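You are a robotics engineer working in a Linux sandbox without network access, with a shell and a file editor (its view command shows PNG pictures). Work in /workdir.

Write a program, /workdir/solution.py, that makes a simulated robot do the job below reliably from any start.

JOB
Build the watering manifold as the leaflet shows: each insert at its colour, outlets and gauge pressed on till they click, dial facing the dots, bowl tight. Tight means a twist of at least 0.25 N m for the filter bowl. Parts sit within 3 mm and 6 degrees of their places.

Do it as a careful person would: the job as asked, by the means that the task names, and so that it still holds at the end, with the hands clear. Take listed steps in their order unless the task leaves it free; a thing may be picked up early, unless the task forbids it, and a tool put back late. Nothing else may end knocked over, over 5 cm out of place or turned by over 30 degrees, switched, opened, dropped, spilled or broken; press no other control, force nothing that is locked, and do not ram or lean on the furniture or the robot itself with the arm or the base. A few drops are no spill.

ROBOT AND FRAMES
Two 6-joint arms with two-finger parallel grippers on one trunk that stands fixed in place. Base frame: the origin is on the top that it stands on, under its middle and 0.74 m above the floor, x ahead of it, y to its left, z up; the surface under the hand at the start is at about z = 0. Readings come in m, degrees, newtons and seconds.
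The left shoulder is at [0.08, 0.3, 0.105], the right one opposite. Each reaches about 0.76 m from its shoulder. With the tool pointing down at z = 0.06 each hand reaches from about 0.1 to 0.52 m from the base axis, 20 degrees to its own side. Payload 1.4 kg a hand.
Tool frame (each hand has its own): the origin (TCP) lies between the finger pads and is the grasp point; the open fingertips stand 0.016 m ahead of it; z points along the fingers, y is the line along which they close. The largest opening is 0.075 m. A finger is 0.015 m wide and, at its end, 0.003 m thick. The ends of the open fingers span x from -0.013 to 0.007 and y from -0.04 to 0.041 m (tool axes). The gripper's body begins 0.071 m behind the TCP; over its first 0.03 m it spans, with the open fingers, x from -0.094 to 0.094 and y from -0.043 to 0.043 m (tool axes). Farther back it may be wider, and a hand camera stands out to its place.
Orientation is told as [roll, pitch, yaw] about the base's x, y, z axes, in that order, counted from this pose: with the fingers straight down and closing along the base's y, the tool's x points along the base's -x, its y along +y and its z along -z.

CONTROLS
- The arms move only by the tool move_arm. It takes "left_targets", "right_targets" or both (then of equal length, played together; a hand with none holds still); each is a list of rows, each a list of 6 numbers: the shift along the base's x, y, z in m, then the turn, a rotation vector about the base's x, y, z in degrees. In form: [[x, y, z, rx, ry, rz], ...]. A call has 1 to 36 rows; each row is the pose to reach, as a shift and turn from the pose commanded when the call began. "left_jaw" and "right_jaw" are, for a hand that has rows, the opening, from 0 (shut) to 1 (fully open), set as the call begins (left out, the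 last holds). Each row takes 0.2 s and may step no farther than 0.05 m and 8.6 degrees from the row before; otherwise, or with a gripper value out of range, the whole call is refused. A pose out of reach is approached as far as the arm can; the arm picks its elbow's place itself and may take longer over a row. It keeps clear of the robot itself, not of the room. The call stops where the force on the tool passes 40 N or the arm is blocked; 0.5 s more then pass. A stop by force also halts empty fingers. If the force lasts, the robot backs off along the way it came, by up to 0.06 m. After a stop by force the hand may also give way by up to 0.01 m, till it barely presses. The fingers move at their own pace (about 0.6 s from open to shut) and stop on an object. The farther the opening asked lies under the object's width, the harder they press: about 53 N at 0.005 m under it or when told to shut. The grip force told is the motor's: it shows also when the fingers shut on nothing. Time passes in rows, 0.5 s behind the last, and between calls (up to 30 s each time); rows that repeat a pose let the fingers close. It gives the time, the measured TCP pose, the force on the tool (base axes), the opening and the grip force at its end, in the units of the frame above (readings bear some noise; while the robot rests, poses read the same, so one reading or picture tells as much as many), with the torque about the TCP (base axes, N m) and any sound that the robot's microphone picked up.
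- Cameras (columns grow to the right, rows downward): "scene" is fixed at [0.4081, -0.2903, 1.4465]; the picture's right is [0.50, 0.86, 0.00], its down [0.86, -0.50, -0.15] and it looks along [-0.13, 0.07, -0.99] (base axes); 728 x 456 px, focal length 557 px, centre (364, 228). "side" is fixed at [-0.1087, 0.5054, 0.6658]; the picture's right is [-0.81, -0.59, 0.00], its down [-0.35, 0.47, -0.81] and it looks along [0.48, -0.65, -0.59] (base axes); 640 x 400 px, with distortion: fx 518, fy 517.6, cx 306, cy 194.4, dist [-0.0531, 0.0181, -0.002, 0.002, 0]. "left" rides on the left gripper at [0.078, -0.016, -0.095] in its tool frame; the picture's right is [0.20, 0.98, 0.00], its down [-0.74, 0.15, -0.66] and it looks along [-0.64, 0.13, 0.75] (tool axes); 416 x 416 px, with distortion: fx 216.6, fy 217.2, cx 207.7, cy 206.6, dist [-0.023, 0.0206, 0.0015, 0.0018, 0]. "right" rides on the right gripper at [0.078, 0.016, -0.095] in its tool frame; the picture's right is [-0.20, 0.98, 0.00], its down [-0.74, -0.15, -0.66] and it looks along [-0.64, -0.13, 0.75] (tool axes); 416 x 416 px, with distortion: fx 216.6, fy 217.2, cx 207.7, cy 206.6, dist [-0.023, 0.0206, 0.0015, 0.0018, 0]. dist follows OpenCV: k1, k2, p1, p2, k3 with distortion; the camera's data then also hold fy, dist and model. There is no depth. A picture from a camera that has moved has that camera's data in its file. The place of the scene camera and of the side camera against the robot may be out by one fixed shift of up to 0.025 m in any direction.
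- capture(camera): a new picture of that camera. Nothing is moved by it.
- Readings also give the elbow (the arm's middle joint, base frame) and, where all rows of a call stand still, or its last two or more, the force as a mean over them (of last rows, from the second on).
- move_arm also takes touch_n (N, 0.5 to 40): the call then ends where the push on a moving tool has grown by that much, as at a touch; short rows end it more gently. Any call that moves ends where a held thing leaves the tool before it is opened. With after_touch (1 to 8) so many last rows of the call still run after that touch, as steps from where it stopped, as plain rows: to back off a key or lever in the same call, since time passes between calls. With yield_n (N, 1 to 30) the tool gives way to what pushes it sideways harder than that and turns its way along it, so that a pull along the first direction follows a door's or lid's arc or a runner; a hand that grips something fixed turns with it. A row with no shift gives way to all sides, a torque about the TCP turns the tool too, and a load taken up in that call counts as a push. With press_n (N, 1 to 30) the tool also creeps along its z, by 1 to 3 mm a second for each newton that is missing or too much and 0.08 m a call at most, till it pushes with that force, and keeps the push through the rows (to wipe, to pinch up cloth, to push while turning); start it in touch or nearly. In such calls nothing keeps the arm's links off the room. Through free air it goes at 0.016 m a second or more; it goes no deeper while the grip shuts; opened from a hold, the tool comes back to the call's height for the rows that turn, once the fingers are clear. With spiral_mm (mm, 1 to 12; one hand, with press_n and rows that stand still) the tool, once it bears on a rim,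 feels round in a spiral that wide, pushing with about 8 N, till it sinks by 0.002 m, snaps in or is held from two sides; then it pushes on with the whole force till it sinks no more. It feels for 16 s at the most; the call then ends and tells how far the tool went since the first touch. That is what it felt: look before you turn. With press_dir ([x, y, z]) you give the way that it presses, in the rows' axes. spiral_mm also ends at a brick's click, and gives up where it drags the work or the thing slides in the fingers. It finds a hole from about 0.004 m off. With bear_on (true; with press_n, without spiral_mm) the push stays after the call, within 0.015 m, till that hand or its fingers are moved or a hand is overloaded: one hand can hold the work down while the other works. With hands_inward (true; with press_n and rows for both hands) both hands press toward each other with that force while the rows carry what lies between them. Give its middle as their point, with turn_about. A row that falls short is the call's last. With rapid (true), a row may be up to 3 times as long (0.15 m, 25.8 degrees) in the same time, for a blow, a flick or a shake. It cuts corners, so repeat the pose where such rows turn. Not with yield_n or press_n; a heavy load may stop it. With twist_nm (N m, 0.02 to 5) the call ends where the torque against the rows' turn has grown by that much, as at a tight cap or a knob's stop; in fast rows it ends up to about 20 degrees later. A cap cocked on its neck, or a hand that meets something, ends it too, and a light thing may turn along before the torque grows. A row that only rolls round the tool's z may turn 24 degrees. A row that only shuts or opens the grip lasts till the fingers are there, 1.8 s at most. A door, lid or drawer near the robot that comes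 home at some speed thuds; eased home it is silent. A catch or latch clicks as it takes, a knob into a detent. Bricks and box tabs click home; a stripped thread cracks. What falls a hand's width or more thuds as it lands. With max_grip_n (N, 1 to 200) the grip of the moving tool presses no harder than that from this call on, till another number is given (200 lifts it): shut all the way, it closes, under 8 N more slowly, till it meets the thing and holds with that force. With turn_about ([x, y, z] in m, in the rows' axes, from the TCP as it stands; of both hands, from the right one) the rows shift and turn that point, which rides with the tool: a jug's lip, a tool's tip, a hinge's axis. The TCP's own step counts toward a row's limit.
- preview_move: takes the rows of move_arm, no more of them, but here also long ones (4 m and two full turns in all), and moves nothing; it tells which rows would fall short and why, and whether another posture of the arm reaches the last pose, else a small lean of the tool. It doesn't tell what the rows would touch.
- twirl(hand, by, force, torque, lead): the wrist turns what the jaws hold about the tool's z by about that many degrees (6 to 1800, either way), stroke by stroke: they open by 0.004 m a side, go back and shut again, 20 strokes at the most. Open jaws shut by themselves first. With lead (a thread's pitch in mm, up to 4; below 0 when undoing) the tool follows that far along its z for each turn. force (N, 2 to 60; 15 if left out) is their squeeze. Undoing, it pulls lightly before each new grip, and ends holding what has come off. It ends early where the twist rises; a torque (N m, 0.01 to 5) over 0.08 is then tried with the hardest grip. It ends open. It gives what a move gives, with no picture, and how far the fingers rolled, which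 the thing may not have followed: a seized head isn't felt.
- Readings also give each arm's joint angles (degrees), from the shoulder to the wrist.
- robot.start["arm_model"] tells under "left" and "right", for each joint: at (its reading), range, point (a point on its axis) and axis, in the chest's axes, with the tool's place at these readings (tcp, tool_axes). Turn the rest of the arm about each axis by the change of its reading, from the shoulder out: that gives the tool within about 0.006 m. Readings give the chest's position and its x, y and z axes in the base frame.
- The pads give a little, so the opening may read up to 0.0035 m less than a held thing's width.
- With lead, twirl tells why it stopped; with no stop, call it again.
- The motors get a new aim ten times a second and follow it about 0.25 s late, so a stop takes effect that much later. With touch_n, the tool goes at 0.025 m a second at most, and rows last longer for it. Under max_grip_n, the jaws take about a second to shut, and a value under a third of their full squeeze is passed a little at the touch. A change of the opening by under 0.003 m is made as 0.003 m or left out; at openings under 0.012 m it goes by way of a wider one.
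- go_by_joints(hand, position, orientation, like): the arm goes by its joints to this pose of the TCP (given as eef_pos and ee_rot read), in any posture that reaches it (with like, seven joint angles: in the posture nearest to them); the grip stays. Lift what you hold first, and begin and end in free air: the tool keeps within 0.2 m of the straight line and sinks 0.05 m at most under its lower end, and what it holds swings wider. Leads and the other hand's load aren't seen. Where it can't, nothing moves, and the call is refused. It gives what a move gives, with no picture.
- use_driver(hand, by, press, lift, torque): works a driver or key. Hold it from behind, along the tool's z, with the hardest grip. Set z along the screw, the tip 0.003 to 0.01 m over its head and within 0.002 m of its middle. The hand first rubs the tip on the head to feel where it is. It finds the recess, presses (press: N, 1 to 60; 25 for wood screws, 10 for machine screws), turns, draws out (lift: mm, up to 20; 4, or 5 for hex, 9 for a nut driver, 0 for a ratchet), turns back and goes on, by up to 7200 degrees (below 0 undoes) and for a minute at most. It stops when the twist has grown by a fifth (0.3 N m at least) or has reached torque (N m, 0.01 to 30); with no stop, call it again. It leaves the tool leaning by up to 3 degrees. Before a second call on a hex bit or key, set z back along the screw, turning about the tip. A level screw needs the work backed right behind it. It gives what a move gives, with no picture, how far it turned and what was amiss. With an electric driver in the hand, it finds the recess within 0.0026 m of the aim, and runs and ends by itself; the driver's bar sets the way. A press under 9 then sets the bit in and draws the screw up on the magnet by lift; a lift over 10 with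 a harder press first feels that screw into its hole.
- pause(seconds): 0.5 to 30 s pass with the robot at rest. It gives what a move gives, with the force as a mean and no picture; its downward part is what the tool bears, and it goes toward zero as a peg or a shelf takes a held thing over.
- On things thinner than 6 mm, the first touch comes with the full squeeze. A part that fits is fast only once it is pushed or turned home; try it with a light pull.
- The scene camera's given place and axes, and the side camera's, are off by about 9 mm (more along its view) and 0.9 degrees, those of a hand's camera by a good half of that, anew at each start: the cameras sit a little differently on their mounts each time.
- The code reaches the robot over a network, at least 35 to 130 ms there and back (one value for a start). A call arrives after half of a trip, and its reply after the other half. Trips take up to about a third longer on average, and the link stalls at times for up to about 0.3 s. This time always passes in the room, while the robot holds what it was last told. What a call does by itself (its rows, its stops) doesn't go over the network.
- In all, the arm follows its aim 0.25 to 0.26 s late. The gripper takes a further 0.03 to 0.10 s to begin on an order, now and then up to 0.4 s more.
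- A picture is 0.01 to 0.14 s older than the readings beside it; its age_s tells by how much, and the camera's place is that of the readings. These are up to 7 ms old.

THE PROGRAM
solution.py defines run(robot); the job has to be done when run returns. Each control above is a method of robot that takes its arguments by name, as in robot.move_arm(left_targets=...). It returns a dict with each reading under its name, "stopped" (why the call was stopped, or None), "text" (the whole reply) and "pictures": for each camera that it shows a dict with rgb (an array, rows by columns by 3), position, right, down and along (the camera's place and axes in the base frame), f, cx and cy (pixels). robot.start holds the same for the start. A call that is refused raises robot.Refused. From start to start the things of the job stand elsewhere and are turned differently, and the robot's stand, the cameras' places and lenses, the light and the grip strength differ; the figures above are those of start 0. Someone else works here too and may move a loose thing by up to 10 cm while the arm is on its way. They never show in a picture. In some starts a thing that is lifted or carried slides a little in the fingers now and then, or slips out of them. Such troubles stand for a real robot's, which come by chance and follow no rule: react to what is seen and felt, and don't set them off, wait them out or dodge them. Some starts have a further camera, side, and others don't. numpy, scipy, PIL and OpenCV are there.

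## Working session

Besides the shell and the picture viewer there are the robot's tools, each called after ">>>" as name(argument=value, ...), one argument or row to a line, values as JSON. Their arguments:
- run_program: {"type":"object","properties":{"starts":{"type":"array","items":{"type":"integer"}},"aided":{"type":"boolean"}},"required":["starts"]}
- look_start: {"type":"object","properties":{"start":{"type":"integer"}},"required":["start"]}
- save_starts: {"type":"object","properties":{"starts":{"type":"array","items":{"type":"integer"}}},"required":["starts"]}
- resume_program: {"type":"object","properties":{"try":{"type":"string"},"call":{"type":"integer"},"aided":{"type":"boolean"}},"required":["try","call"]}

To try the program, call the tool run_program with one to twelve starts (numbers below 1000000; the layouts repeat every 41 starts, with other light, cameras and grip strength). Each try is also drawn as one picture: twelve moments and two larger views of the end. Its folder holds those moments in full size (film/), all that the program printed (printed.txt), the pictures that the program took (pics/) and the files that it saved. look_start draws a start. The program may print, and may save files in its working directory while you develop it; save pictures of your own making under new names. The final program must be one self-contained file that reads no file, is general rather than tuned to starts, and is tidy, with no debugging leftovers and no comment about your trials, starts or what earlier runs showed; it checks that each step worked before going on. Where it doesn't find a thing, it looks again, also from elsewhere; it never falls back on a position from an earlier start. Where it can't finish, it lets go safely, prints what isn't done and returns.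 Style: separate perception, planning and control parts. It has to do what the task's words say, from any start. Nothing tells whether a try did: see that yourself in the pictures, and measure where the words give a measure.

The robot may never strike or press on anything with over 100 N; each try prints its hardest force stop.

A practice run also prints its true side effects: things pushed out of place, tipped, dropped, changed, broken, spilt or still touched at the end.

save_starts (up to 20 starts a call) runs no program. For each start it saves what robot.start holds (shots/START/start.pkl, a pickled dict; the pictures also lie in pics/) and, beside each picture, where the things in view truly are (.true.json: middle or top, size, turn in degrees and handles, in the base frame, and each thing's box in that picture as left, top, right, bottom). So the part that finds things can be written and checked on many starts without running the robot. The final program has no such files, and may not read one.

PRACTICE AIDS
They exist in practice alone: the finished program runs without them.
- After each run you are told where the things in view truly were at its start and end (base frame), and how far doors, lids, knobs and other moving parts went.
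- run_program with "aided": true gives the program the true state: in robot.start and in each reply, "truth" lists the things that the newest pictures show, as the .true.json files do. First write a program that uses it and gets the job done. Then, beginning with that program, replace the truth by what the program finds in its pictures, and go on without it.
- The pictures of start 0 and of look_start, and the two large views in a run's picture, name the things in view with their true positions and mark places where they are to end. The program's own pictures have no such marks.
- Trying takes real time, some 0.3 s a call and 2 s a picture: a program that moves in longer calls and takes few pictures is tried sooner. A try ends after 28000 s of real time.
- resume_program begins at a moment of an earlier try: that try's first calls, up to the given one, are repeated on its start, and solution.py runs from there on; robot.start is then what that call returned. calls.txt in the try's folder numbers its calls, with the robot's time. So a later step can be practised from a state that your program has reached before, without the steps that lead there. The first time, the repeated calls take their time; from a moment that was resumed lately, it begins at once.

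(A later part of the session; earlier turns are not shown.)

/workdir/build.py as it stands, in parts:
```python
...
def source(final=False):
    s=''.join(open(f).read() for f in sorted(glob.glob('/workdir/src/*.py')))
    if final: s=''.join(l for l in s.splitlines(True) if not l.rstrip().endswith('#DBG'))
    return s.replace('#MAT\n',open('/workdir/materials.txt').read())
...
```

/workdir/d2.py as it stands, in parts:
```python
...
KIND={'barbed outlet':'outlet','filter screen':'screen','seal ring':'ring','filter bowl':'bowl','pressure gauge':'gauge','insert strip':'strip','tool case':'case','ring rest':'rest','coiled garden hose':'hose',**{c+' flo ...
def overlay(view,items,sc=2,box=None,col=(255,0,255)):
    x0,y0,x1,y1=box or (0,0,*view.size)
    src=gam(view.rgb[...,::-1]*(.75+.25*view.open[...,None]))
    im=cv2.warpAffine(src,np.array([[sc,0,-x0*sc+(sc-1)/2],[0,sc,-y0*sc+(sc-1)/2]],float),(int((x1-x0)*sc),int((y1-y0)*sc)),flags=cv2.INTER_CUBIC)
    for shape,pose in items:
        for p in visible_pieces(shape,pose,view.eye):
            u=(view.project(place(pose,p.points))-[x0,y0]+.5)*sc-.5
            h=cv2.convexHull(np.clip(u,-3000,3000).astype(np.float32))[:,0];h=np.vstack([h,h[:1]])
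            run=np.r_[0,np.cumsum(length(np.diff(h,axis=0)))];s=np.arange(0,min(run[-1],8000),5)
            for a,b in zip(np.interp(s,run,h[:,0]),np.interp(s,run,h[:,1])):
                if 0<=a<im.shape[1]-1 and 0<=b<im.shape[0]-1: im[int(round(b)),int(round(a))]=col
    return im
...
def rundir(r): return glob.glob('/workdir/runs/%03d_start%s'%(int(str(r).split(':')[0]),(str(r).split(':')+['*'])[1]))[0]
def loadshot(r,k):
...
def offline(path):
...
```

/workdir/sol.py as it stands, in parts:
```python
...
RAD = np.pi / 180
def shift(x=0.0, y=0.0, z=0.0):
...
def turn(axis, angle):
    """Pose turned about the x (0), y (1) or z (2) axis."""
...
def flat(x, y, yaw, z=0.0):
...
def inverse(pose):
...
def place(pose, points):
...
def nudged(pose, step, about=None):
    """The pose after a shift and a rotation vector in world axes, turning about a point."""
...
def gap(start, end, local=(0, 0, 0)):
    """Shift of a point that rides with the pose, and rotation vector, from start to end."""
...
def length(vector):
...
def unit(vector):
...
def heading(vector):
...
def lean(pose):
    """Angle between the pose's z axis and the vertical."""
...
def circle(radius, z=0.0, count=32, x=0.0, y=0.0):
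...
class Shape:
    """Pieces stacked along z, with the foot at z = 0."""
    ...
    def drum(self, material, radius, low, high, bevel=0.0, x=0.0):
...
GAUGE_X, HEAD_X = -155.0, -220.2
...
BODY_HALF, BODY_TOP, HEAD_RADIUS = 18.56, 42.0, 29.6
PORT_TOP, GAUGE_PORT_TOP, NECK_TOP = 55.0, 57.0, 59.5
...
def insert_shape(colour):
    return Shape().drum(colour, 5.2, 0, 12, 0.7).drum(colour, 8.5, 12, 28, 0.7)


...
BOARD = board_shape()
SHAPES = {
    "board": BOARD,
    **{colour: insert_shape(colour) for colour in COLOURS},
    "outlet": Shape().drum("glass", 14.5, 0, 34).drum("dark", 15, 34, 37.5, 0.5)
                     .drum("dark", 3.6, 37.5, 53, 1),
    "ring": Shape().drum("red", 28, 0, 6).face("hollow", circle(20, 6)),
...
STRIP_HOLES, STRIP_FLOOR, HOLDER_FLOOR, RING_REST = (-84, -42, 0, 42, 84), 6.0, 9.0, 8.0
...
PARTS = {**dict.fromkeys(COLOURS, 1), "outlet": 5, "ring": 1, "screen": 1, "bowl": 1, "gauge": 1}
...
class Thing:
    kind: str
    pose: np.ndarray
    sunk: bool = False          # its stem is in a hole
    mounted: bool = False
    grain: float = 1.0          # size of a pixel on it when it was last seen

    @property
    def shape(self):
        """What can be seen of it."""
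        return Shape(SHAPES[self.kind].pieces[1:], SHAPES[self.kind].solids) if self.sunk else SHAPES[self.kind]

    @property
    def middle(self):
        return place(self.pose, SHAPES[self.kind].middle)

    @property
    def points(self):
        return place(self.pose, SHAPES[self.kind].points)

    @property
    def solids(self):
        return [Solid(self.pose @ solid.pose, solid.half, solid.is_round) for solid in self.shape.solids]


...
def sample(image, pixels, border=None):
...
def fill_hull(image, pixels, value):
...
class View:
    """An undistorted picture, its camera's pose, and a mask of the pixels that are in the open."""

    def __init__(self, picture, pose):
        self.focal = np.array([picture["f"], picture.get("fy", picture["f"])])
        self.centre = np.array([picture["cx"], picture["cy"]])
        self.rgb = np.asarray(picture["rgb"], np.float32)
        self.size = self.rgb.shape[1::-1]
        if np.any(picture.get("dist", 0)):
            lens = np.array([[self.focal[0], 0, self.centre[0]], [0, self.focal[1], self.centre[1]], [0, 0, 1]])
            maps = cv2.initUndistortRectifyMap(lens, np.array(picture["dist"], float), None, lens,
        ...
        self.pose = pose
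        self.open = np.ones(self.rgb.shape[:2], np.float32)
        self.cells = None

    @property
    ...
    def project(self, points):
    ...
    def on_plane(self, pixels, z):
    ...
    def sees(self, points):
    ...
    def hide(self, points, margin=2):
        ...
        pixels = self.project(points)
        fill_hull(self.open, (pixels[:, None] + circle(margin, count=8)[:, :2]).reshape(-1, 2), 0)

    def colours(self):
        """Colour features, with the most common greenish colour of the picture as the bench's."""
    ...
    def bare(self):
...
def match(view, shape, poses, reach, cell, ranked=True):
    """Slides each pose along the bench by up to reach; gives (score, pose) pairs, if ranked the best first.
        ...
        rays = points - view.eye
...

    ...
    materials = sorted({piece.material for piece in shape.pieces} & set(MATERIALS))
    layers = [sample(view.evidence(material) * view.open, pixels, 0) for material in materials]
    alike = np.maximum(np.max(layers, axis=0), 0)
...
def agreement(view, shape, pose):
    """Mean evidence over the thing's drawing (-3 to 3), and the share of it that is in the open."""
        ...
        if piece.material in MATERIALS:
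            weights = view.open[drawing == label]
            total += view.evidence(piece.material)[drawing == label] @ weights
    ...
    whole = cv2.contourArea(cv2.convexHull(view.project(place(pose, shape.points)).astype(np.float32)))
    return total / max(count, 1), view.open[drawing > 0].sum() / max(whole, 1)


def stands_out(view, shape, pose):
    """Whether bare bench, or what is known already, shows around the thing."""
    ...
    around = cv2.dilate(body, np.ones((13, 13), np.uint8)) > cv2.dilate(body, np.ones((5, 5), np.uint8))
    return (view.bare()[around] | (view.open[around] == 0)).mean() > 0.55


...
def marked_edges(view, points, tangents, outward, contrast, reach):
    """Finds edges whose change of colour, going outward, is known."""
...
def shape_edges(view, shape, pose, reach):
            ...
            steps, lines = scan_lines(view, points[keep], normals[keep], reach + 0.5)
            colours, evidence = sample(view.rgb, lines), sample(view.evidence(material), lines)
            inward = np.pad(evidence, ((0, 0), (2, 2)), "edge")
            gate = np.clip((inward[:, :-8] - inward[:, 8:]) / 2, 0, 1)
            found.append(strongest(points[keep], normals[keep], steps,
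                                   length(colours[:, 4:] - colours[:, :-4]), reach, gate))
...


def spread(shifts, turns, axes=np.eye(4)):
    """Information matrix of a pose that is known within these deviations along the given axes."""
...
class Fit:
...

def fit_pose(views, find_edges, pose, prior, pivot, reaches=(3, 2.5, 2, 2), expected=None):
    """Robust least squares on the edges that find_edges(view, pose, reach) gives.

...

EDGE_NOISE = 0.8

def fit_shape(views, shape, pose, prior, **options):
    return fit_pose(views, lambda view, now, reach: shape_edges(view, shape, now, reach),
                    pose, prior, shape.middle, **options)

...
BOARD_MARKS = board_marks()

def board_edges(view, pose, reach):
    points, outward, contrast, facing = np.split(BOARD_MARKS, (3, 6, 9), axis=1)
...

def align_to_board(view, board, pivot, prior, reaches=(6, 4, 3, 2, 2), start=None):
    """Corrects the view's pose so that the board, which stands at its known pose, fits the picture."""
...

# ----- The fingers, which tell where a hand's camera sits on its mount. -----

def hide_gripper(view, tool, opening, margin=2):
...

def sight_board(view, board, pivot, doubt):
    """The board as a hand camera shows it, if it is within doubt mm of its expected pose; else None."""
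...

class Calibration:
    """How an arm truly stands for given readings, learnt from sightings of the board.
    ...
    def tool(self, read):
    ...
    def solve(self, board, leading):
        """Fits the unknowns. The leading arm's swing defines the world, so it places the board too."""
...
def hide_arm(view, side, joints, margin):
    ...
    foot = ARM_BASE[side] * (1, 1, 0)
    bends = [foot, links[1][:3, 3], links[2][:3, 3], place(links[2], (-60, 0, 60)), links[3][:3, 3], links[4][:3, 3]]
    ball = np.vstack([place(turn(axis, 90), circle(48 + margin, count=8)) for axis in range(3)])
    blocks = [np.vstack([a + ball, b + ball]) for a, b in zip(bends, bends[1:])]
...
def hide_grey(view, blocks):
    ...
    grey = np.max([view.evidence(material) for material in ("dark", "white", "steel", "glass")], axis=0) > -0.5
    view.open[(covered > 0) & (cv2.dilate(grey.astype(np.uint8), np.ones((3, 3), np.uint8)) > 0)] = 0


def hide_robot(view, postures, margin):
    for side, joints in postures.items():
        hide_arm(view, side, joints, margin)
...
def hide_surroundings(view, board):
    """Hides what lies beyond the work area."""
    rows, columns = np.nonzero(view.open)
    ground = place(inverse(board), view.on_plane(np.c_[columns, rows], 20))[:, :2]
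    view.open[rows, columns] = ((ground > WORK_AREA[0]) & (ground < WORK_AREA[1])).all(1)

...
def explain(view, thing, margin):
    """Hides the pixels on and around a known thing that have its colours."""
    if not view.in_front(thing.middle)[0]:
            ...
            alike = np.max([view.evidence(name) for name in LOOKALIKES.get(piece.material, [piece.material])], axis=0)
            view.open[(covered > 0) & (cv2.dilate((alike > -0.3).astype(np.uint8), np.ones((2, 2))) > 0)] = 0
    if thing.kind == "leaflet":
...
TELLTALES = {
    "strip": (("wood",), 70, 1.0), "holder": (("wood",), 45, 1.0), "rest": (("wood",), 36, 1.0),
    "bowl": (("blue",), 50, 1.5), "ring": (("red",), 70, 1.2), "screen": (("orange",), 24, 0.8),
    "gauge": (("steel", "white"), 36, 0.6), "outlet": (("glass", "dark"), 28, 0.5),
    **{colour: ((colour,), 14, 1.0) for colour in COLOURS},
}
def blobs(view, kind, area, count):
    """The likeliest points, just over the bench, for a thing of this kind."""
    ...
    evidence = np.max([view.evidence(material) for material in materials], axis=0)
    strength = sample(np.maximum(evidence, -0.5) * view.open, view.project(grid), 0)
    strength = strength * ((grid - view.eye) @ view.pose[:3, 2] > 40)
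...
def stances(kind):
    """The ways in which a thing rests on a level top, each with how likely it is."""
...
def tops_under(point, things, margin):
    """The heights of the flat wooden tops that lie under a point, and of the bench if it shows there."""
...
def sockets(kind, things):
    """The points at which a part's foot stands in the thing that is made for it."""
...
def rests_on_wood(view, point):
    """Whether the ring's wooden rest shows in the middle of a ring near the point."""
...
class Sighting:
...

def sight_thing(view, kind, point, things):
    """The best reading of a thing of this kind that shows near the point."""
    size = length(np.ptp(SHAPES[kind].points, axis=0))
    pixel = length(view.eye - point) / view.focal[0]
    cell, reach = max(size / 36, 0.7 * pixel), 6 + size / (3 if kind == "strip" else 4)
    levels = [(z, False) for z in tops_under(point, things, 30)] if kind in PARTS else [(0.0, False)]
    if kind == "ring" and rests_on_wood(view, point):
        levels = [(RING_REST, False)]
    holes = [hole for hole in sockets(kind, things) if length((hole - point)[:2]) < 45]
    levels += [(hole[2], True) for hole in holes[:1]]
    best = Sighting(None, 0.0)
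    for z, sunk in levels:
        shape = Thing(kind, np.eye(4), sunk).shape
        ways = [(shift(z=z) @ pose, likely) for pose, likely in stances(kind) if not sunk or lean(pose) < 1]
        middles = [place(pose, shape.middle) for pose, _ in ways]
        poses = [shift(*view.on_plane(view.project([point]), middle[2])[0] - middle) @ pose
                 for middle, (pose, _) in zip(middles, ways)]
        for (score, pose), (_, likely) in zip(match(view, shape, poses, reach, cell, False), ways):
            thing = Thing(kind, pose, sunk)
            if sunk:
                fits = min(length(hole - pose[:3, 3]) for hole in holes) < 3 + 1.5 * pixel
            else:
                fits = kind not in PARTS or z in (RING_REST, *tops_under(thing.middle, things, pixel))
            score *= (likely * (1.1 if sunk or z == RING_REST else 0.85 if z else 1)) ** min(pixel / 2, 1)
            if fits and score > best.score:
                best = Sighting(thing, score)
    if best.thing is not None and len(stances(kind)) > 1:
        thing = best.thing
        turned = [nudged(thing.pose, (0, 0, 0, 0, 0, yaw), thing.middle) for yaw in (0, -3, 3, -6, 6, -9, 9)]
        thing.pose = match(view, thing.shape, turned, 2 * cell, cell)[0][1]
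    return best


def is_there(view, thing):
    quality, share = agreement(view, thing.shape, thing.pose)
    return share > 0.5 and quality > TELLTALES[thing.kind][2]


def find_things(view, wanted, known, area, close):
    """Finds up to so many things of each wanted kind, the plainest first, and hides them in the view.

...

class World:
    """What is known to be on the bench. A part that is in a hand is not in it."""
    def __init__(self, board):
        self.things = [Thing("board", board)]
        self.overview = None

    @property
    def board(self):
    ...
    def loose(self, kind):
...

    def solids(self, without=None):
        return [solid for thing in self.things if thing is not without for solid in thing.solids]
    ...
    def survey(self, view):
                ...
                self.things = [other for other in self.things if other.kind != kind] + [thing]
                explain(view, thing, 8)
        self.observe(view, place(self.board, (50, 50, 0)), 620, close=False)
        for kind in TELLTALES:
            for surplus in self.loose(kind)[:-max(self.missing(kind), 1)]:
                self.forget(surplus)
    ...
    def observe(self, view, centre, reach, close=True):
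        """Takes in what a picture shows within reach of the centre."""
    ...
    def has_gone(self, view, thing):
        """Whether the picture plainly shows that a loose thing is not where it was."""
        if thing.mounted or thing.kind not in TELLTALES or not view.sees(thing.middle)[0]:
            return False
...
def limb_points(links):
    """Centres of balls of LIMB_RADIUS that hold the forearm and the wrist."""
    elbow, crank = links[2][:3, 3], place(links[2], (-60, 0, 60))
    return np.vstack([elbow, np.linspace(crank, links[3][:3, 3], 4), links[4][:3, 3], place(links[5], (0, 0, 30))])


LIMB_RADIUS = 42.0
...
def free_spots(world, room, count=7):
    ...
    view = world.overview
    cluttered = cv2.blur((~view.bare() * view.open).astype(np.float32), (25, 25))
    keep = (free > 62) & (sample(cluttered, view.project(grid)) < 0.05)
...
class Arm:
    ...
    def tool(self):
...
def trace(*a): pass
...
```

```bash
cd /workdir
cat > ed.py <<'E'
def sub(f,a,b,n=1):
    f='/workdir/src/'+{'a':'a_geometry','b':'b_models','c':'c_perception','d':'d_planning','e':'e_control','f':'f_job'}[f]+'.py'
    s=open(f).read();assert a in s,(f,a);assert n==0 or s.count(a)==1,('ambiguous',a);open(f,'w').write(s.replace(a,b))
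def between(f,a,z,b):
    "replace from the start of a up to (not including) z"
    f='/workdir/src/'+{'a':'a_geometry','b':'b_models','c':'c_perception','d':'d_planning','e':'e_control','f':'f_job'}[f]+'.py'
    s=open(f).read();assert s.count(a)==1,(f,a,s.count(a));i=s.index(a);j=s.index(z,i) if z else len(s);open(f,'w').write(s[:i]+b+s[j:])
E
python3 - <<'E'
from ed import *
sub('b','''Shape().drum("glass", 14.5, 0, 34).drum("dark", 15, 34, 37.5, 0.5)
                     .drum("dark", 3.6, 37.5, 53, 1),''','''Shape().drum("glass", 14.75, 0, 34.4, 1.5).drum("dark", 14.9, 34.4, 36.2, 0.5)
                     .drum("dark", 3.2, 36.2, 54, 0.8),''')
sub('b','Shape().drum(colour, 5.2, 0, 12, 0.7).drum(colour, 8.5, 12, 28, 0.7)','Shape().drum(colour, 5.2, 0, 12.2, 1.1).drum(colour, 8.5, 12.2, 28, 0.7)')
sub('b','''    grain: float = 1.0          # size of a pixel on it when it was last seen
''','''    grain: float = 1.0          # size of a pixel on it when it was last seen
    share: float = 0.0          # of its edges that were found then
''')
# masks
sub('c','''    """An undistorted picture, its camera's pose, and a mask of the pixels that are in the open."""''',
'''    """An undistorted picture with its camera's pose.

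    One mask tells which pixels are in the open, another which of those are still unexplained.
    """''')
sub('c','''        self.open = np.ones(self.rgb.shape[:2], np.float32)
        self.cells = None
''','''        self.open, self.fresh = np.ones((2, *self.rgb.shape[:2]), np.float32)
        self.cells = None
''')
sub('c','''        fill_hull(self.open, (pixels[:, None] + circle(margin, count=8)[:, :2]).reshape(-1, 2), 0)
''','''        fill_hull(self.open, (pixels[:, None] + circle(margin, count=8)[:, :2]).reshape(-1, 2), 0)
        self.fresh *= self.open
''')
sub('c','sample(view.evidence(material) * view.open, pixels, 0)','sample(view.evidence(material) * view.fresh, pixels, 0)')
sub('c','weights = view.open[drawing == label]','weights = view.fresh[drawing == label]')
sub('c','view.open[drawing > 0].sum()','view.fresh[drawing > 0].sum()')
sub('c','(view.open[around] == 0)','(view.fresh[around] == 0)')
sub('c','''np.ones((3, 3), np.uint8)) > 0)] = 0


def hide_robot''','''np.ones((3, 3), np.uint8)) > 0)] = 0
    view.fresh *= view.open


def hide_robot''')
sub('c','''    """Hides what lies beyond the work area."""
    rows, columns = np.nonzero(view.open)''','''    """Leaves out what lies beyond the work area."""
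    rows, columns = np.nonzero(view.fresh)''')
sub('c','view.open[rows, columns] = ((ground','view.fresh[rows, columns] = ((ground')
sub('c','"""Hides the pixels on and around a known thing that have its colours."""','"""Marks the pixels on and around a known thing that have its colours."""')
sub('c','view.open[(covered > 0) & (cv2.dilate((alike','view.fresh[(covered > 0) & (cv2.dilate((alike')
sub('c','np.maximum(evidence, -0.5) * view.open','np.maximum(evidence, -0.5) * view.fresh')
sub('d','~view.bare() * view.open','~view.bare() * view.fresh')
# edge evidence, swell
sub('c','''            colours, evidence = sample(view.rgb, lines), sample(view.evidence(material), lines)
''','''            colours, evidence = sample(view.rgb, lines), sample(view.evidence(material), lines)
            if material == "steel":
                evidence = np.maximum(evidence, sample(view.evidence("white"), lines))
''')
between('c','def fit_pose(','EDGE_NOISE = 0.8','''def fit_pose(views, find_edges, pose, prior, pivot, reaches=(3, 2.5, 2, 2), expected=None, swell=1e-3):
    """Robust least squares on the edges that find_edges(view, pose, reach) gives.

    The prior is the information about the expected pose, at the pivot (in the thing's frame).
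    All edges may seem swollen alike, by about swell pixels, so that size tells little of distance.
    The support is the number of edge points that lie on the model at the end; share is their share.
    """
    expected = pose if expected is None else expected
    known = np.pad(prior, (0, 1))
    known[6, 6] = swell ** -2
    for reach in reaches:
        about = place(pose, pivot)
        rows, offsets, weights = [], [], []
        for view in views:
            edges = find_edges(view, pose, reach)
            local = (edges.points - view.eye) @ view.pose[:3, :3]
            scaled = edges.normals * view.focal / local[:, 2:]
            push = np.c_[scaled, -(scaled * local[:, :2]).sum(1) / local[:, 2]] @ view.pose[:3, :3].T
            rows.append(np.c_[push, np.cross(edges.points - about, push) * RAD, np.ones(len(push))])
            offsets.append(edges.offsets)
            weights.append(edges.weights)
        rows, offsets, weights = np.vstack(rows), np.concatenate(offsets), np.concatenate(weights)
        step, pull = np.zeros(7), np.r_[prior @ gap(pose, expected, pivot), 0]
        for width in (reach / 2, reach / 3, reach / 4, reach / 4):
            robust = weights / (1 + ((offsets - rows @ step) / width) ** 2) / EDGE_NOISE ** 2
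            information = rows.T @ (rows * robust[:, None])
            step = np.linalg.solve(information + known, rows.T @ (robust * offsets) + pull)
        pose = nudged(pose, step[:6], about)
    support = float(((np.abs(offsets - rows @ step) < 0.8) & (weights > 0.1)).sum())
    return Fit(pose, support, support / max(len(offsets), 1), information[:6, :6])


''')
sub('c','pose, prior, shape.middle, **options)','pose, prior, shape.middle, swell=0.4, **options)')
# board: occlusion by mounted parts
between('c','def board_edges(','# ----- The fingers, which','''def board_edges(view, pose, reach, mounted=()):
    """Finds the board's marks, but for those behind the manifold and the solids that are mounted on it."""
    points, outward, contrast, facing = np.split(BOARD_MARKS, (3, 6, 9), axis=1)
    eye = place(inverse(pose), view.eye)
    sight = unit(eye - points)
    turned = (outward * sight).sum(1)
    shown = (turned > facing[:, 0]) & (turned < facing[:, 1])

    def crossing(z):
        return (points + sight * ((z - points[:, 2]) / sight[:, 2])[:, None]).T[:2]

    for z in (18, 26, 34, BODY_TOP, PORT_TOP):
        x, y = crossing(z)
        behind = (np.abs(y) < (BODY_HALF + 1.5 if z <= BODY_TOP else 12)) & (x > -285) & (x < 122)
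        behind |= np.hypot(x - HEAD_X, y) < (HEAD_RADIUS + 2 if z <= BODY_TOP else 20)
        shown &= ~behind | (points[:, 2] > 20) | (facing[:, 0] > 0) & (points[:, 2] > 5)
    for part in mounted:
        body = place(inverse(part.board), part.thing.points)
        centre = (body.min(0) + body.max(0)) / 2
        for z in np.arange(body[:, 2].max(), body[:, 2].min(), -6):
            x, y = crossing(z)
            shown &= (np.hypot(x - centre[0], y) > np.ptp(body[:, 0]) / 2 + 2) | (points[:, 2] > z)
    world = place(pose, points)
    shown &= view.sees(world)
    shown[0] |= not shown.any()
    outward = outward[shown] @ pose[:3, :3].T
    return marked_edges(view, world[shown], np.cross(pose[:3, 2], outward), outward, contrast[shown], reach)


''')
sub('c','''    """Finds the board's marks, but for those behind the manifold and the solids that are mounted on it."""''',
'''    """Finds the board's marks, but for those behind the manifold or a mounted part (points, in its frame)."""''')
sub('c','''    for part in mounted:
        body = place(inverse(part.board), part.thing.points)
        centre = (body.min(0) + body.max(0)) / 2
        for z in np.arange(body[:, 2].max(), body[:, 2].min(), -6):
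            x, y = crossing(z)
            shown &= (np.hypot(x - centre[0], y) > np.ptp(body[:, 0]) / 2 + 2) | (points[:, 2] > z)
''','''    for part in mounted:
        low, high = part.min(0), part.max(0)
        for z in np.arange(high[2], low[2], -6):
            x, y = crossing(z)
            shown &= (np.hypot(x - (low[0] + high[0]) / 2, y) > (high[0] - low[0]) / 2 + 2) | (points[:, 2] > z)
''')
between('c','def sight_board(','class Calibration','''def sight_board(view, board, mounted, pivot, doubt):
    """The board as a hand camera shows it, if it is within doubt mm of its expected pose; else None."""
    local = place(inverse(board), pivot)
    prior = spread(doubt, doubt / 6 + 0.5)
    starts = [board]
    if doubt > 8:
        poses = [nudged(board, (0, 0, z, 0, 0, yaw), pivot) for z in (-10, 0, 10) for yaw in range(-10, 11, 2)]
        starts += [pose for _, pose in match(view, BOARD, poses, doubt, 3)[:4]]
    reaches = (9, 7, 5, 4, 3, 2, 2) if doubt > 8 else (5, 3, 2, 2)
    edges = functools.partial(board_edges, mounted=mounted)
    fit = max((fit_pose([view], edges, start, prior, local, reaches) for start in starts),
              key=lambda candidate: candidate.support)
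    return fit if fit.support > (60 if doubt > 8 else 25) and fit.share > 0.55 else None


''')
sub('c','''    bends = [foot, links[1][:3, 3], links[2][:3, 3], place(links[2], (-60, 0, 60)), links[3][:3, 3], links[4][:3, 3]]
''','''    bends = [foot, links[1][:3, 3], links[2][:3, 3], place(links[2], (-60, 0, 60)), links[3][:3, 3], links[4][:3, 3],
             place(links[3], (-70, 0, 74))]
''')
sub('d','''    """Centres of balls of LIMB_RADIUS that hold the forearm and the wrist."""
    elbow, crank = links[2][:3, 3], place(links[2], (-60, 0, 60))
    return np.vstack([elbow, np.linspace(crank, links[3][:3, 3], 4), links[4][:3, 3], place(links[5], (0, 0, 30))])
''','''    """Centres of balls of LIMB_RADIUS that hold the forearm, the wrist and the motor that juts from it."""
    elbow, crank = links[2][:3, 3], place(links[2], (-60, 0, 60))
    wrist = place(links[3], [(0, 0, 74), (-40, 0, 74), (-80, 0, 62), (-80, 0, 86)])
    return np.vstack([elbow, np.linspace(crank, links[3][:3, 3], 4), wrist, place(links[5], (0, 0, 30))])
''')
between('c','def sight_thing(','class World:','''def sight_thing(view, kind, point, things):
    """Readings of a thing of this kind that shows near the point: one for each stance, the best first."""
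    size = length(np.ptp(SHAPES[kind].points, axis=0))
    pixel = length(view.eye - point) / view.focal[0]
    cell, reach = max(size / 36, 0.7 * pixel), 6 + size / (3 if kind == "strip" else 4)
    levels = [(z, False) for z in tops_under(point, things, 30)] if kind in PARTS else [(0.0, False)]
    if kind == "ring" and rests_on_wood(view, point):
        levels = [(RING_REST, False)]
    holes = [hole for hole in sockets(kind, things) if length((hole - point)[:2]) < 45]
    levels += [(hole[2], True) for hole in holes[:1]]
    best = {}
    for z, sunk in levels:
        shape = Thing(kind, np.eye(4), sunk).shape
        ways = [(shift(z=z) @ pose, likely) for pose, likely in stances(kind) if not sunk or lean(pose) < 1]
        middles = [place(pose, shape.middle) for pose, _ in ways]
        poses = [shift(*view.on_plane(view.project([point]), middle[2])[0] - middle) @ pose
                 for middle, (pose, _) in zip(middles, ways)]
        for (score, pose), (_, likely) in zip(match(view, shape, poses, reach, cell, False), ways):
            thing, stance = Thing(kind, pose, sunk), (z, sunk, round(lean(pose)))
            if sunk:
                fits = min(length(hole - pose[:3, 3]) for hole in holes) < 3 + 1.5 * pixel
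            else:
                fits = kind not in PARTS or z in (RING_REST, *tops_under(thing.middle, things, pixel))
            score *= (likely * (1.1 if sunk or z == RING_REST else 0.85 if z else 1)) ** min(pixel / 2, 1)
            if fits and score > (best[stance].score if stance in best else 0):
                best[stance] = Sighting(thing, score)
    sightings = sorted(best.values(), key=lambda seen: -seen.score)
    sightings = [seen for seen in sightings[:4 if pixel < SHARP else 1] if seen.score > 0.5 * sightings[0].score]
    for thing in (seen.thing for seen in sightings if len(stances(kind)) > 1):
        turned = [nudged(thing.pose, (0, 0, 0, 0, 0, yaw), thing.middle) for yaw in (0, -3, 3, -6, 6, -9, 9)]
        thing.pose = match(view, thing.shape, turned, 2 * cell, cell)[0][1]
    return sightings


def sight_again(view, thing):
    """A reading of a thing in about the pose that it was known to have."""
    score, pose = match(view, thing.shape, [thing.pose], 8, 1)[0]
    return Sighting(Thing(thing.kind, pose, thing.sunk), score)


def is_there(view, thing):
    quality, share = agreement(view, thing.shape, thing.pose)
    return share > 0.5 and quality > TELLTALES[thing.kind][2]


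def find_things(view, wanted, known, area, close):
    """Finds up to so many things of each wanted kind, the plainest first, and marks them in the view.

    In a close picture it is the edges that choose among the readings of a thing, and that bear it out.
    """
    found, missing = [], dict(wanted)
    recalled = [sight_again(view, thing) for thing in known if close and thing.kind in wanted and not thing.mounted
                and thing.grain < SHARP and view.sees(thing.middle)[0]]
    for _ in range(2):
        groups = [sight_thing(view, kind, point, known)
                  for kind, count in missing.items() if count > 0 for point in blobs(view, kind, area, count + 2)]
        groups = sorted(filter(None, groups), key=lambda group: -group[0].score) + [[seen] for seen in recalled]
        for first, *others in ([seen.thing for seen in group] for group in groups):
            if missing[first.kind] <= 0:
                continue
            others += [seen.thing for seen in recalled if seen.thing.kind == first.kind and seen.thing is not first
                       and length(view.project(seen.thing.middle) - view.project(first.middle)) < 15]
            rivals = [Thing(thing.kind, thing.pose, thing.sunk, grain=length(thing.middle - view.eye) / view.focal[0])
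                      for thing in (first, *others) if is_there(view, thing) and stands_out(view, thing.shape, thing.pose)]
            rivals = [thing for thing in rivals if not close or thing.grain < SHARP and refine(view, thing)]
            if rivals:
                found.append(max(rivals, key=lambda thing: thing.share + 0.05 * (thing is rivals[0]) - 0.1 * is_propped(thing)))
                missing[first.kind] -= 1
                explain(view, found[-1], 1.5)
    return found


SHARP = 1.6     # mm to a pixel
RESTING, PROPPED = spread((6, 6, 0.3), (0.2, 0.2, 8)), spread(6, 12)


def is_propped(thing):
    """Whether it neither stands nor lies flat."""
    heights = np.abs(thing.pose[2, 1:3] if thing.kind == "gauge" else thing.pose[2, 2:3])
    return bool(((heights > 0.09) & (heights < 0.995)).any())


def ribs_uppermost(view, pose):
    """A bowl's pose, turned end for end if its ribs show at the end that was taken for its smooth mouth."""
    angles = (heading(place(inverse(pose), view.eye)) + np.linspace(-55, 55, 45)) * RAD
    ribbing = []
    for heights in (np.arange(9.0, 17), np.arange(61.0, 69)):
        points = np.dstack(np.broadcast_arrays(25 * np.cos(angles), 25 * np.sin(angles), heights[:, None]))
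        pixels = view.project(place(pose, points))
        shown = sample(view.open, pixels, 0).min(0) > 0.99
        bends = np.abs(np.diff(np.log(sample(view.rgb, pixels).mean((0, 2)) + 10), 2))
        ribbing.append(np.r_[bends[shown[2:] & shown[:-2]], 0].mean())
    trace("   ribs", ribbing[0], ribbing[1])  #DBG
    return pose if ribbing[1] > ribbing[0] else pose @ shift(z=77) @ turn(0, 180)


def facing(view, pose):
    """How squarely the camera looks at a gauge's dial (1) or at its back (-1)."""
    return -unit(place(inverse(pose), view.eye) - (0, 0, 45))[1]


def dial_as_seen(view, pose):
    """A gauge's pose, turned about if the face that shows is printed but was taken for the back, or the reverse."""
    side = np.sign(facing(view, pose))
    across, up = np.meshgrid(*[np.arange(-20, 20.1, 0.8)] * 2)
    pixels = view.project(place(pose, np.dstack(np.broadcast_arrays(across, -10 * side, 45 + up))))
    brightness = cv2.GaussianBlur(np.log(sample(view.rgb, pixels).mean(2) + 10), (0, 0), 1)
    inner = (np.hypot(across, up) < 13) & (sample(view.open, pixels, 0) > 0.99)
    printing = np.r_[np.abs(brightness - cv2.GaussianBlur(brightness, (0, 0), 2))[inner], 0].mean()
    trace("   dial", facing(view, pose), printing)  #DBG
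    return pose if (printing > 0.015) == (side > 0) else pose @ turn(2, 180)


def fit_resting(views, shape, pose):
    """Fits a thing as it rests level or, if that is plainly better, as it is propped on something."""
    level = fit_shape(views, shape, pose, RESTING, reaches=(4, 3, 2, 2))
    if level.share > 0.8:
        return level
    propped = fit_shape(views, shape, level.pose, PROPPED, reaches=(5, 4, 3, 2, 2))
    return propped if propped.share > level.share + 0.12 and propped.share > 0.6 else level


def refine(view, thing):
    """Fits a thing to the edges of a close picture. False if they don't bear it out."""
    pose = fit_shape([view], thing.shape, thing.pose, RESTING, reaches=(4, 3, 2)).pose
    if thing.kind == "bowl":
        pose = ribs_uppermost(view, pose)
    if thing.kind == "gauge" and abs(facing(view, pose)) > 0.4:
        pose = dial_as_seen(view, pose)
    fit = fit_resting([view], thing.shape, pose) if thing.kind in PARTS else fit_shape([view], thing.shape, pose, RESTING)
    trace("   refine", thing.kind, thing.middle, "lean", lean(thing.pose).round(), lean(fit.pose).round(), thing.sunk, fit.support, fit.share)  #DBG
    thing.pose, thing.share = fit.pose, fit.share
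    return fit.share > 0.45 and fit.support > 12


def refit(view, shape, pose, prior, starts):
    """Fits a thing that is expected at the pose. If that fit is poor, it tries the steps from there.

    Even then the thing stays where it was expected in all that the picture doesn't tell.
    """
    fit = fit_shape([view], shape, pose, prior, reaches=(5, 3, 2, 2))
    if fit.share < 0.7:
        others = [fit_shape([view], shape, nudged(pose, step, place(pose, shape.middle)), prior, reaches=(5, 3, 2))
                  for step in starts]
        other = max(others, key=lambda candidate: candidate.support)
        other = fit_shape([view], shape, other.pose, prior / 9, reaches=(2, 2, 2), expected=pose)
        fit = other if other.support > 1.2 * fit.support + 4 else fit
    return fit


def sight_load(view, kind, tool, hold):
    """Where a part is between the fingers, in which it may have slid or tipped."""
    steps = itertools.product((-5, 0, 5), (-4, 0, 4, 8), (-14, 0, 14))
    starts = [np.r_[tool[:3, :3] @ (x, 0, z), tool[:3, 1] * tip] for x, z, tip in steps]
    return refit(view, SHAPES[kind], tool @ hold, spread((1.2, 0.4, 1.2), (1, 2, 1), tool), starts)


''')
between('c','def align_to_board','XXXX','') if 0 else None
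sub('c','''        self.things = [Thing("board", board)]
        self.overview = None
''','''        self.things = [Thing("board", board)]
        self.overview = None
        self.phantoms = []          # what the overview seemed to show, but close pictures didn't
''')
sub('c','''    def solids(self, without=None):''','''    def mounted(self):
        """The points of each mounted part, in the board's frame."""
        return [place(inverse(self.board), thing.points) for thing in self.things if thing.mounted]

    def solids(self, without=None):''')
sub('c','''                explain(view, thing, 8)
        self.observe(''','''                explain(view, thing, 8)
        for thing in self.phantoms:
            explain(view, thing, 3)
        self.observe(''')
sub('c','if thing.mounted or thing.kind not in TELLTALES or not view.sees(thing.middle)[0]:','if thing.mounted or thing.kind not in TELLTALES or not view.sees(thing.middle)[0]:')
E
grep -n align_to_board src/*.py; sed -i 's/view.rgb\[...,::-1\]\*(.75+.25\*view.open/view.rgb[...,::-1]*(.75+.25*view.open/' d2.py; python3 build.py
cat > t15.py <<'E'
# re-run observe on saved inspect shots (world = the saved things, as a stand-in)
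from d2 import *
import sol,sys
LOG=[];sol.trace=lambda *a:LOG.append(' '.join('%.3g'%x if isinstance(x,float) else str(x) for x in a))
def redo(r,k,verbose=True,recall=False):
    v,th=loadshot(r,k);kind=v.name.split('_')[-1]
    mount=nudged(np.eye(4),np.zeros(6));L=pickle.load(open(rundir(r)+'/calls.pkl','rb'))
    job=offline(rundir(r).split('/')[-1]+'/state_prep.pkl');arm=job.arms[0]
    hide_gripper(v,v.pose@inverse(arm.calibration.mount),L[v.n-2][2]['right_opening']*1000)
    w=World(th[0].pose);w.things=[t for t in th if recall or t.kind!=kind or t.mounted]
    for t in w.things: t.__dict__.setdefault('share',0)
    c=v.on_plane([v.centre+(6,-78)],18)[0];LOG.clear();t0=time.time();w.observe(v,c,170)
    if verbose: print(r,v.name,'%.1fs'%(time.time()-t0));[print(l) for l in LOG if kind in l or (kind,l.split()[0]) in(('gauge','dial'),('bowl','ribs'))]
    print('   ->',[(t.middle.round(),round(lean(t.pose)),t.pose[2,1].round(1),round(t.share,2)) for t in w.loose(kind)],[(np.array(t['centre'])*1000,t['tilt']) for t in v.truth if KIND.get(t['name'])==kind and length(np.array(t['centre'])[:2]*1000-c[:2])<80])
    return v,w
if __name__=='__main__':
    for a in sys.argv[1:]: redo(*a.split('/'))
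E
python3 t15.py 23:1/115 23:8/62 23:8/64 23:7/22 23:7/125 23:7/127 23:1/92 23:1/96 23:8/50
```

```text
23:1 p115_inspect_bowl 0.5s
   ribs 0.022686524 0.028641073
   refine bowl [209.13  19.72  38.5 ] lean 0 0 False 146 0.885
   ribs 0.002901294 0.022424448
   refine bowl [214.33  32.44  25.38] lean 90 90 False 51 0.347
   ribs 0.022889582 0.027646206
   refine bowl [206.2  16.8  38.5] lean 180 175 False 132 0.733
   -> [(array([209.,  20.,  38.]), 0, np.float64(0.0), 0.88)] [(array([222.,  19.,  39.]), 0)]
23:8 p062_inspect_bowl 0.8s
   ribs 0.027587391 0.06590541
   refine bowl [ 114.19 -520.33   38.5 ] lean 0 0 False 126 0.803
   ribs 0.04307024 0.013428363
   refine bowl [ 124.27 -531.92   25.38] lean 90 90 False 54 0.365
   ribs 0.068384744 0.025459506
   refine bowl [ 111.27 -514.48   38.5 ] lean 180 0 False 125 0.786
   -> [(array([ 115., -521.,   38.]), 0, np.float64(-0.0), 0.8)] [(array([ 131., -523.,   39.]), 0)]
23:8 p064_inspect_bowl 0.8s
   ribs 0.0331614 0.010497212
   refine bowl [ 115.99 -536.9    25.38] lean 90 90 False 51 0.347
   ribs 0.033030782 0.048530914
   refine bowl [ 114.68 -520.4    38.5 ] lean 0 0 False 135 0.844
   ribs 0.051381838 0.019584568
   refine bowl [ 114.68 -514.55   38.5 ] lean 180 0 False 137 0.851
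   -> [(array([ 115., -520.,   38.]), 0, np.float64(-0.0), 0.84)] [(array([ 131., -523.,   39.]), 0)]
23:7 p022_inspect_red 1.0s
   refine red [ 444.48 -412.3    19.28] lean 0 0 True 31 0.775
   refine red [ 444.68 -413.82   32.  ] lean 0 0 False 33 0.75
   refine red [ 449.62 -413.4    26.46] lean 90 90 False 22 0.355
   refine red [ 438.54 -412.78   31.72] lean 40 40 False 15 0.268
   -> [(array([ 444., -412.,   19.]), 0, np.float64(0.0), 0.78)] [(array([ 454., -414.,   20.]), 0)]
23:7 p125_inspect_gauge 1.4s
   dial -0.999 0.0035735136
   refine gauge [ 523.38 -210.      9.8 ] lean 90 100 False 89 0.788
   refine gauge [ 511.16 -211.2    33.45] lean 0 0 False 13 0.151
   -> [(array([ 526., -211.,    0.]), 100, np.float64(1.0), 0.79)] [(array([ 536., -214.,   10.]), 90)]
23:7 p127_inspect_gauge 1.7s
   dial -0.995 0.0025492795
   refine gauge [ 523.75 -210.15    9.8 ] lean 90 100 False 92 0.821
   -> [(array([ 525., -210.,    1.]), 100, np.float64(1.0), 0.82)] [(array([ 536., -214.,   10.]), 90)]
23:1 p092_inspect_gauge 0.8s
   dial 0.998 0.07481284
   refine gauge [ 478.41 -103.61   10.2 ] lean 90 90 False 174 0.737
   -> [(array([ 478., -104.,   10.]), 90, np.float64(-1.0), 0.74)] [(array([ 491., -108.,   10.]), 90)]
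23:1 p096_inspect_gauge 1.4s
   dial -0.638 0.004248836
   refine gauge [  88.54 -376.76   33.45] lean 0 0 False 32 0.232
   dial 0.986 0.06823278
   refine gauge [ 188.62 -416.65   10.2 ] lean 90 90 False 98 0.424
   dial -0.638 0.004248836
   refine gauge [  88.54 -376.76   33.45] lean 0 0 False 32 0.232
   dial 0.986 0.068124175
   refine gauge [ 188.62 -416.65   10.2 ] lean 90 84 False 139 0.602
   -> [(array([ 189., -417.,   10.]), 84, np.float64(-1.0), 0.6)] [(array([ 202., -419.,   10.]), 90)]
23:8 p050_inspect_gauge 1.5s
   refine gauge [ 376.12 -262.24   33.45] lean 0 0 False 48 0.632
   dial -0.993 0.027364485
   refine gauge [ 366.31 -248.54    9.8 ] lean 90 90 False 23 0.149
   dial -0.993 0.027496973
   refine gauge [ 363.18 -251.97   21.8 ] lean 90 90 False 19 0.119
   refine gauge [ 368.41 -265.66   45.45] lean 0 0 False 20 0.244
   -> [(array([ 373., -265.,   33.]), 0, np.float64(-0.0), 0.63)] [(array([ 393., -267.,   34.]), 0)]
```

```bash
cd /workdir && ls && wc -l src/*.py
```

```text
__pycache__
ba.py
ba0.pkl
ba1.pkl
ba2.pkl
ba2.py
ba3.py
boards.pkl
build.py
cal.pkl
close.pkl
d2.py
dev.py
ed.py
fing.pkl
fing.py
fing2.pkl
fing2.py
kin.py
km.py
lab.pkl
m.py
materials.txt
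mont.py
o.sh
pics
play.py
runs
shots
sol.py
solution.py
src
start0
t1.py
t10.py
t11.py
t12.py
t13.py
t14.py
t15.py
t2.py
t3.py
t4.py
t5.py
t6.py
t7.py
t8.py
t9.py
tab.py
train.py
v
worlds.pkl
x0.py
x1.py
x2.py
x3.py
x4.py
x5.py
x6.py
x7.py
x8.py
x9.py
xlib.py
   166 src/a_geometry.py
   215 src/b_models.py
   907 src/c_perception.py
   420 src/d_planning.py
   156 src/e_control.py
   382 src/f_job.py
  2246 total
```

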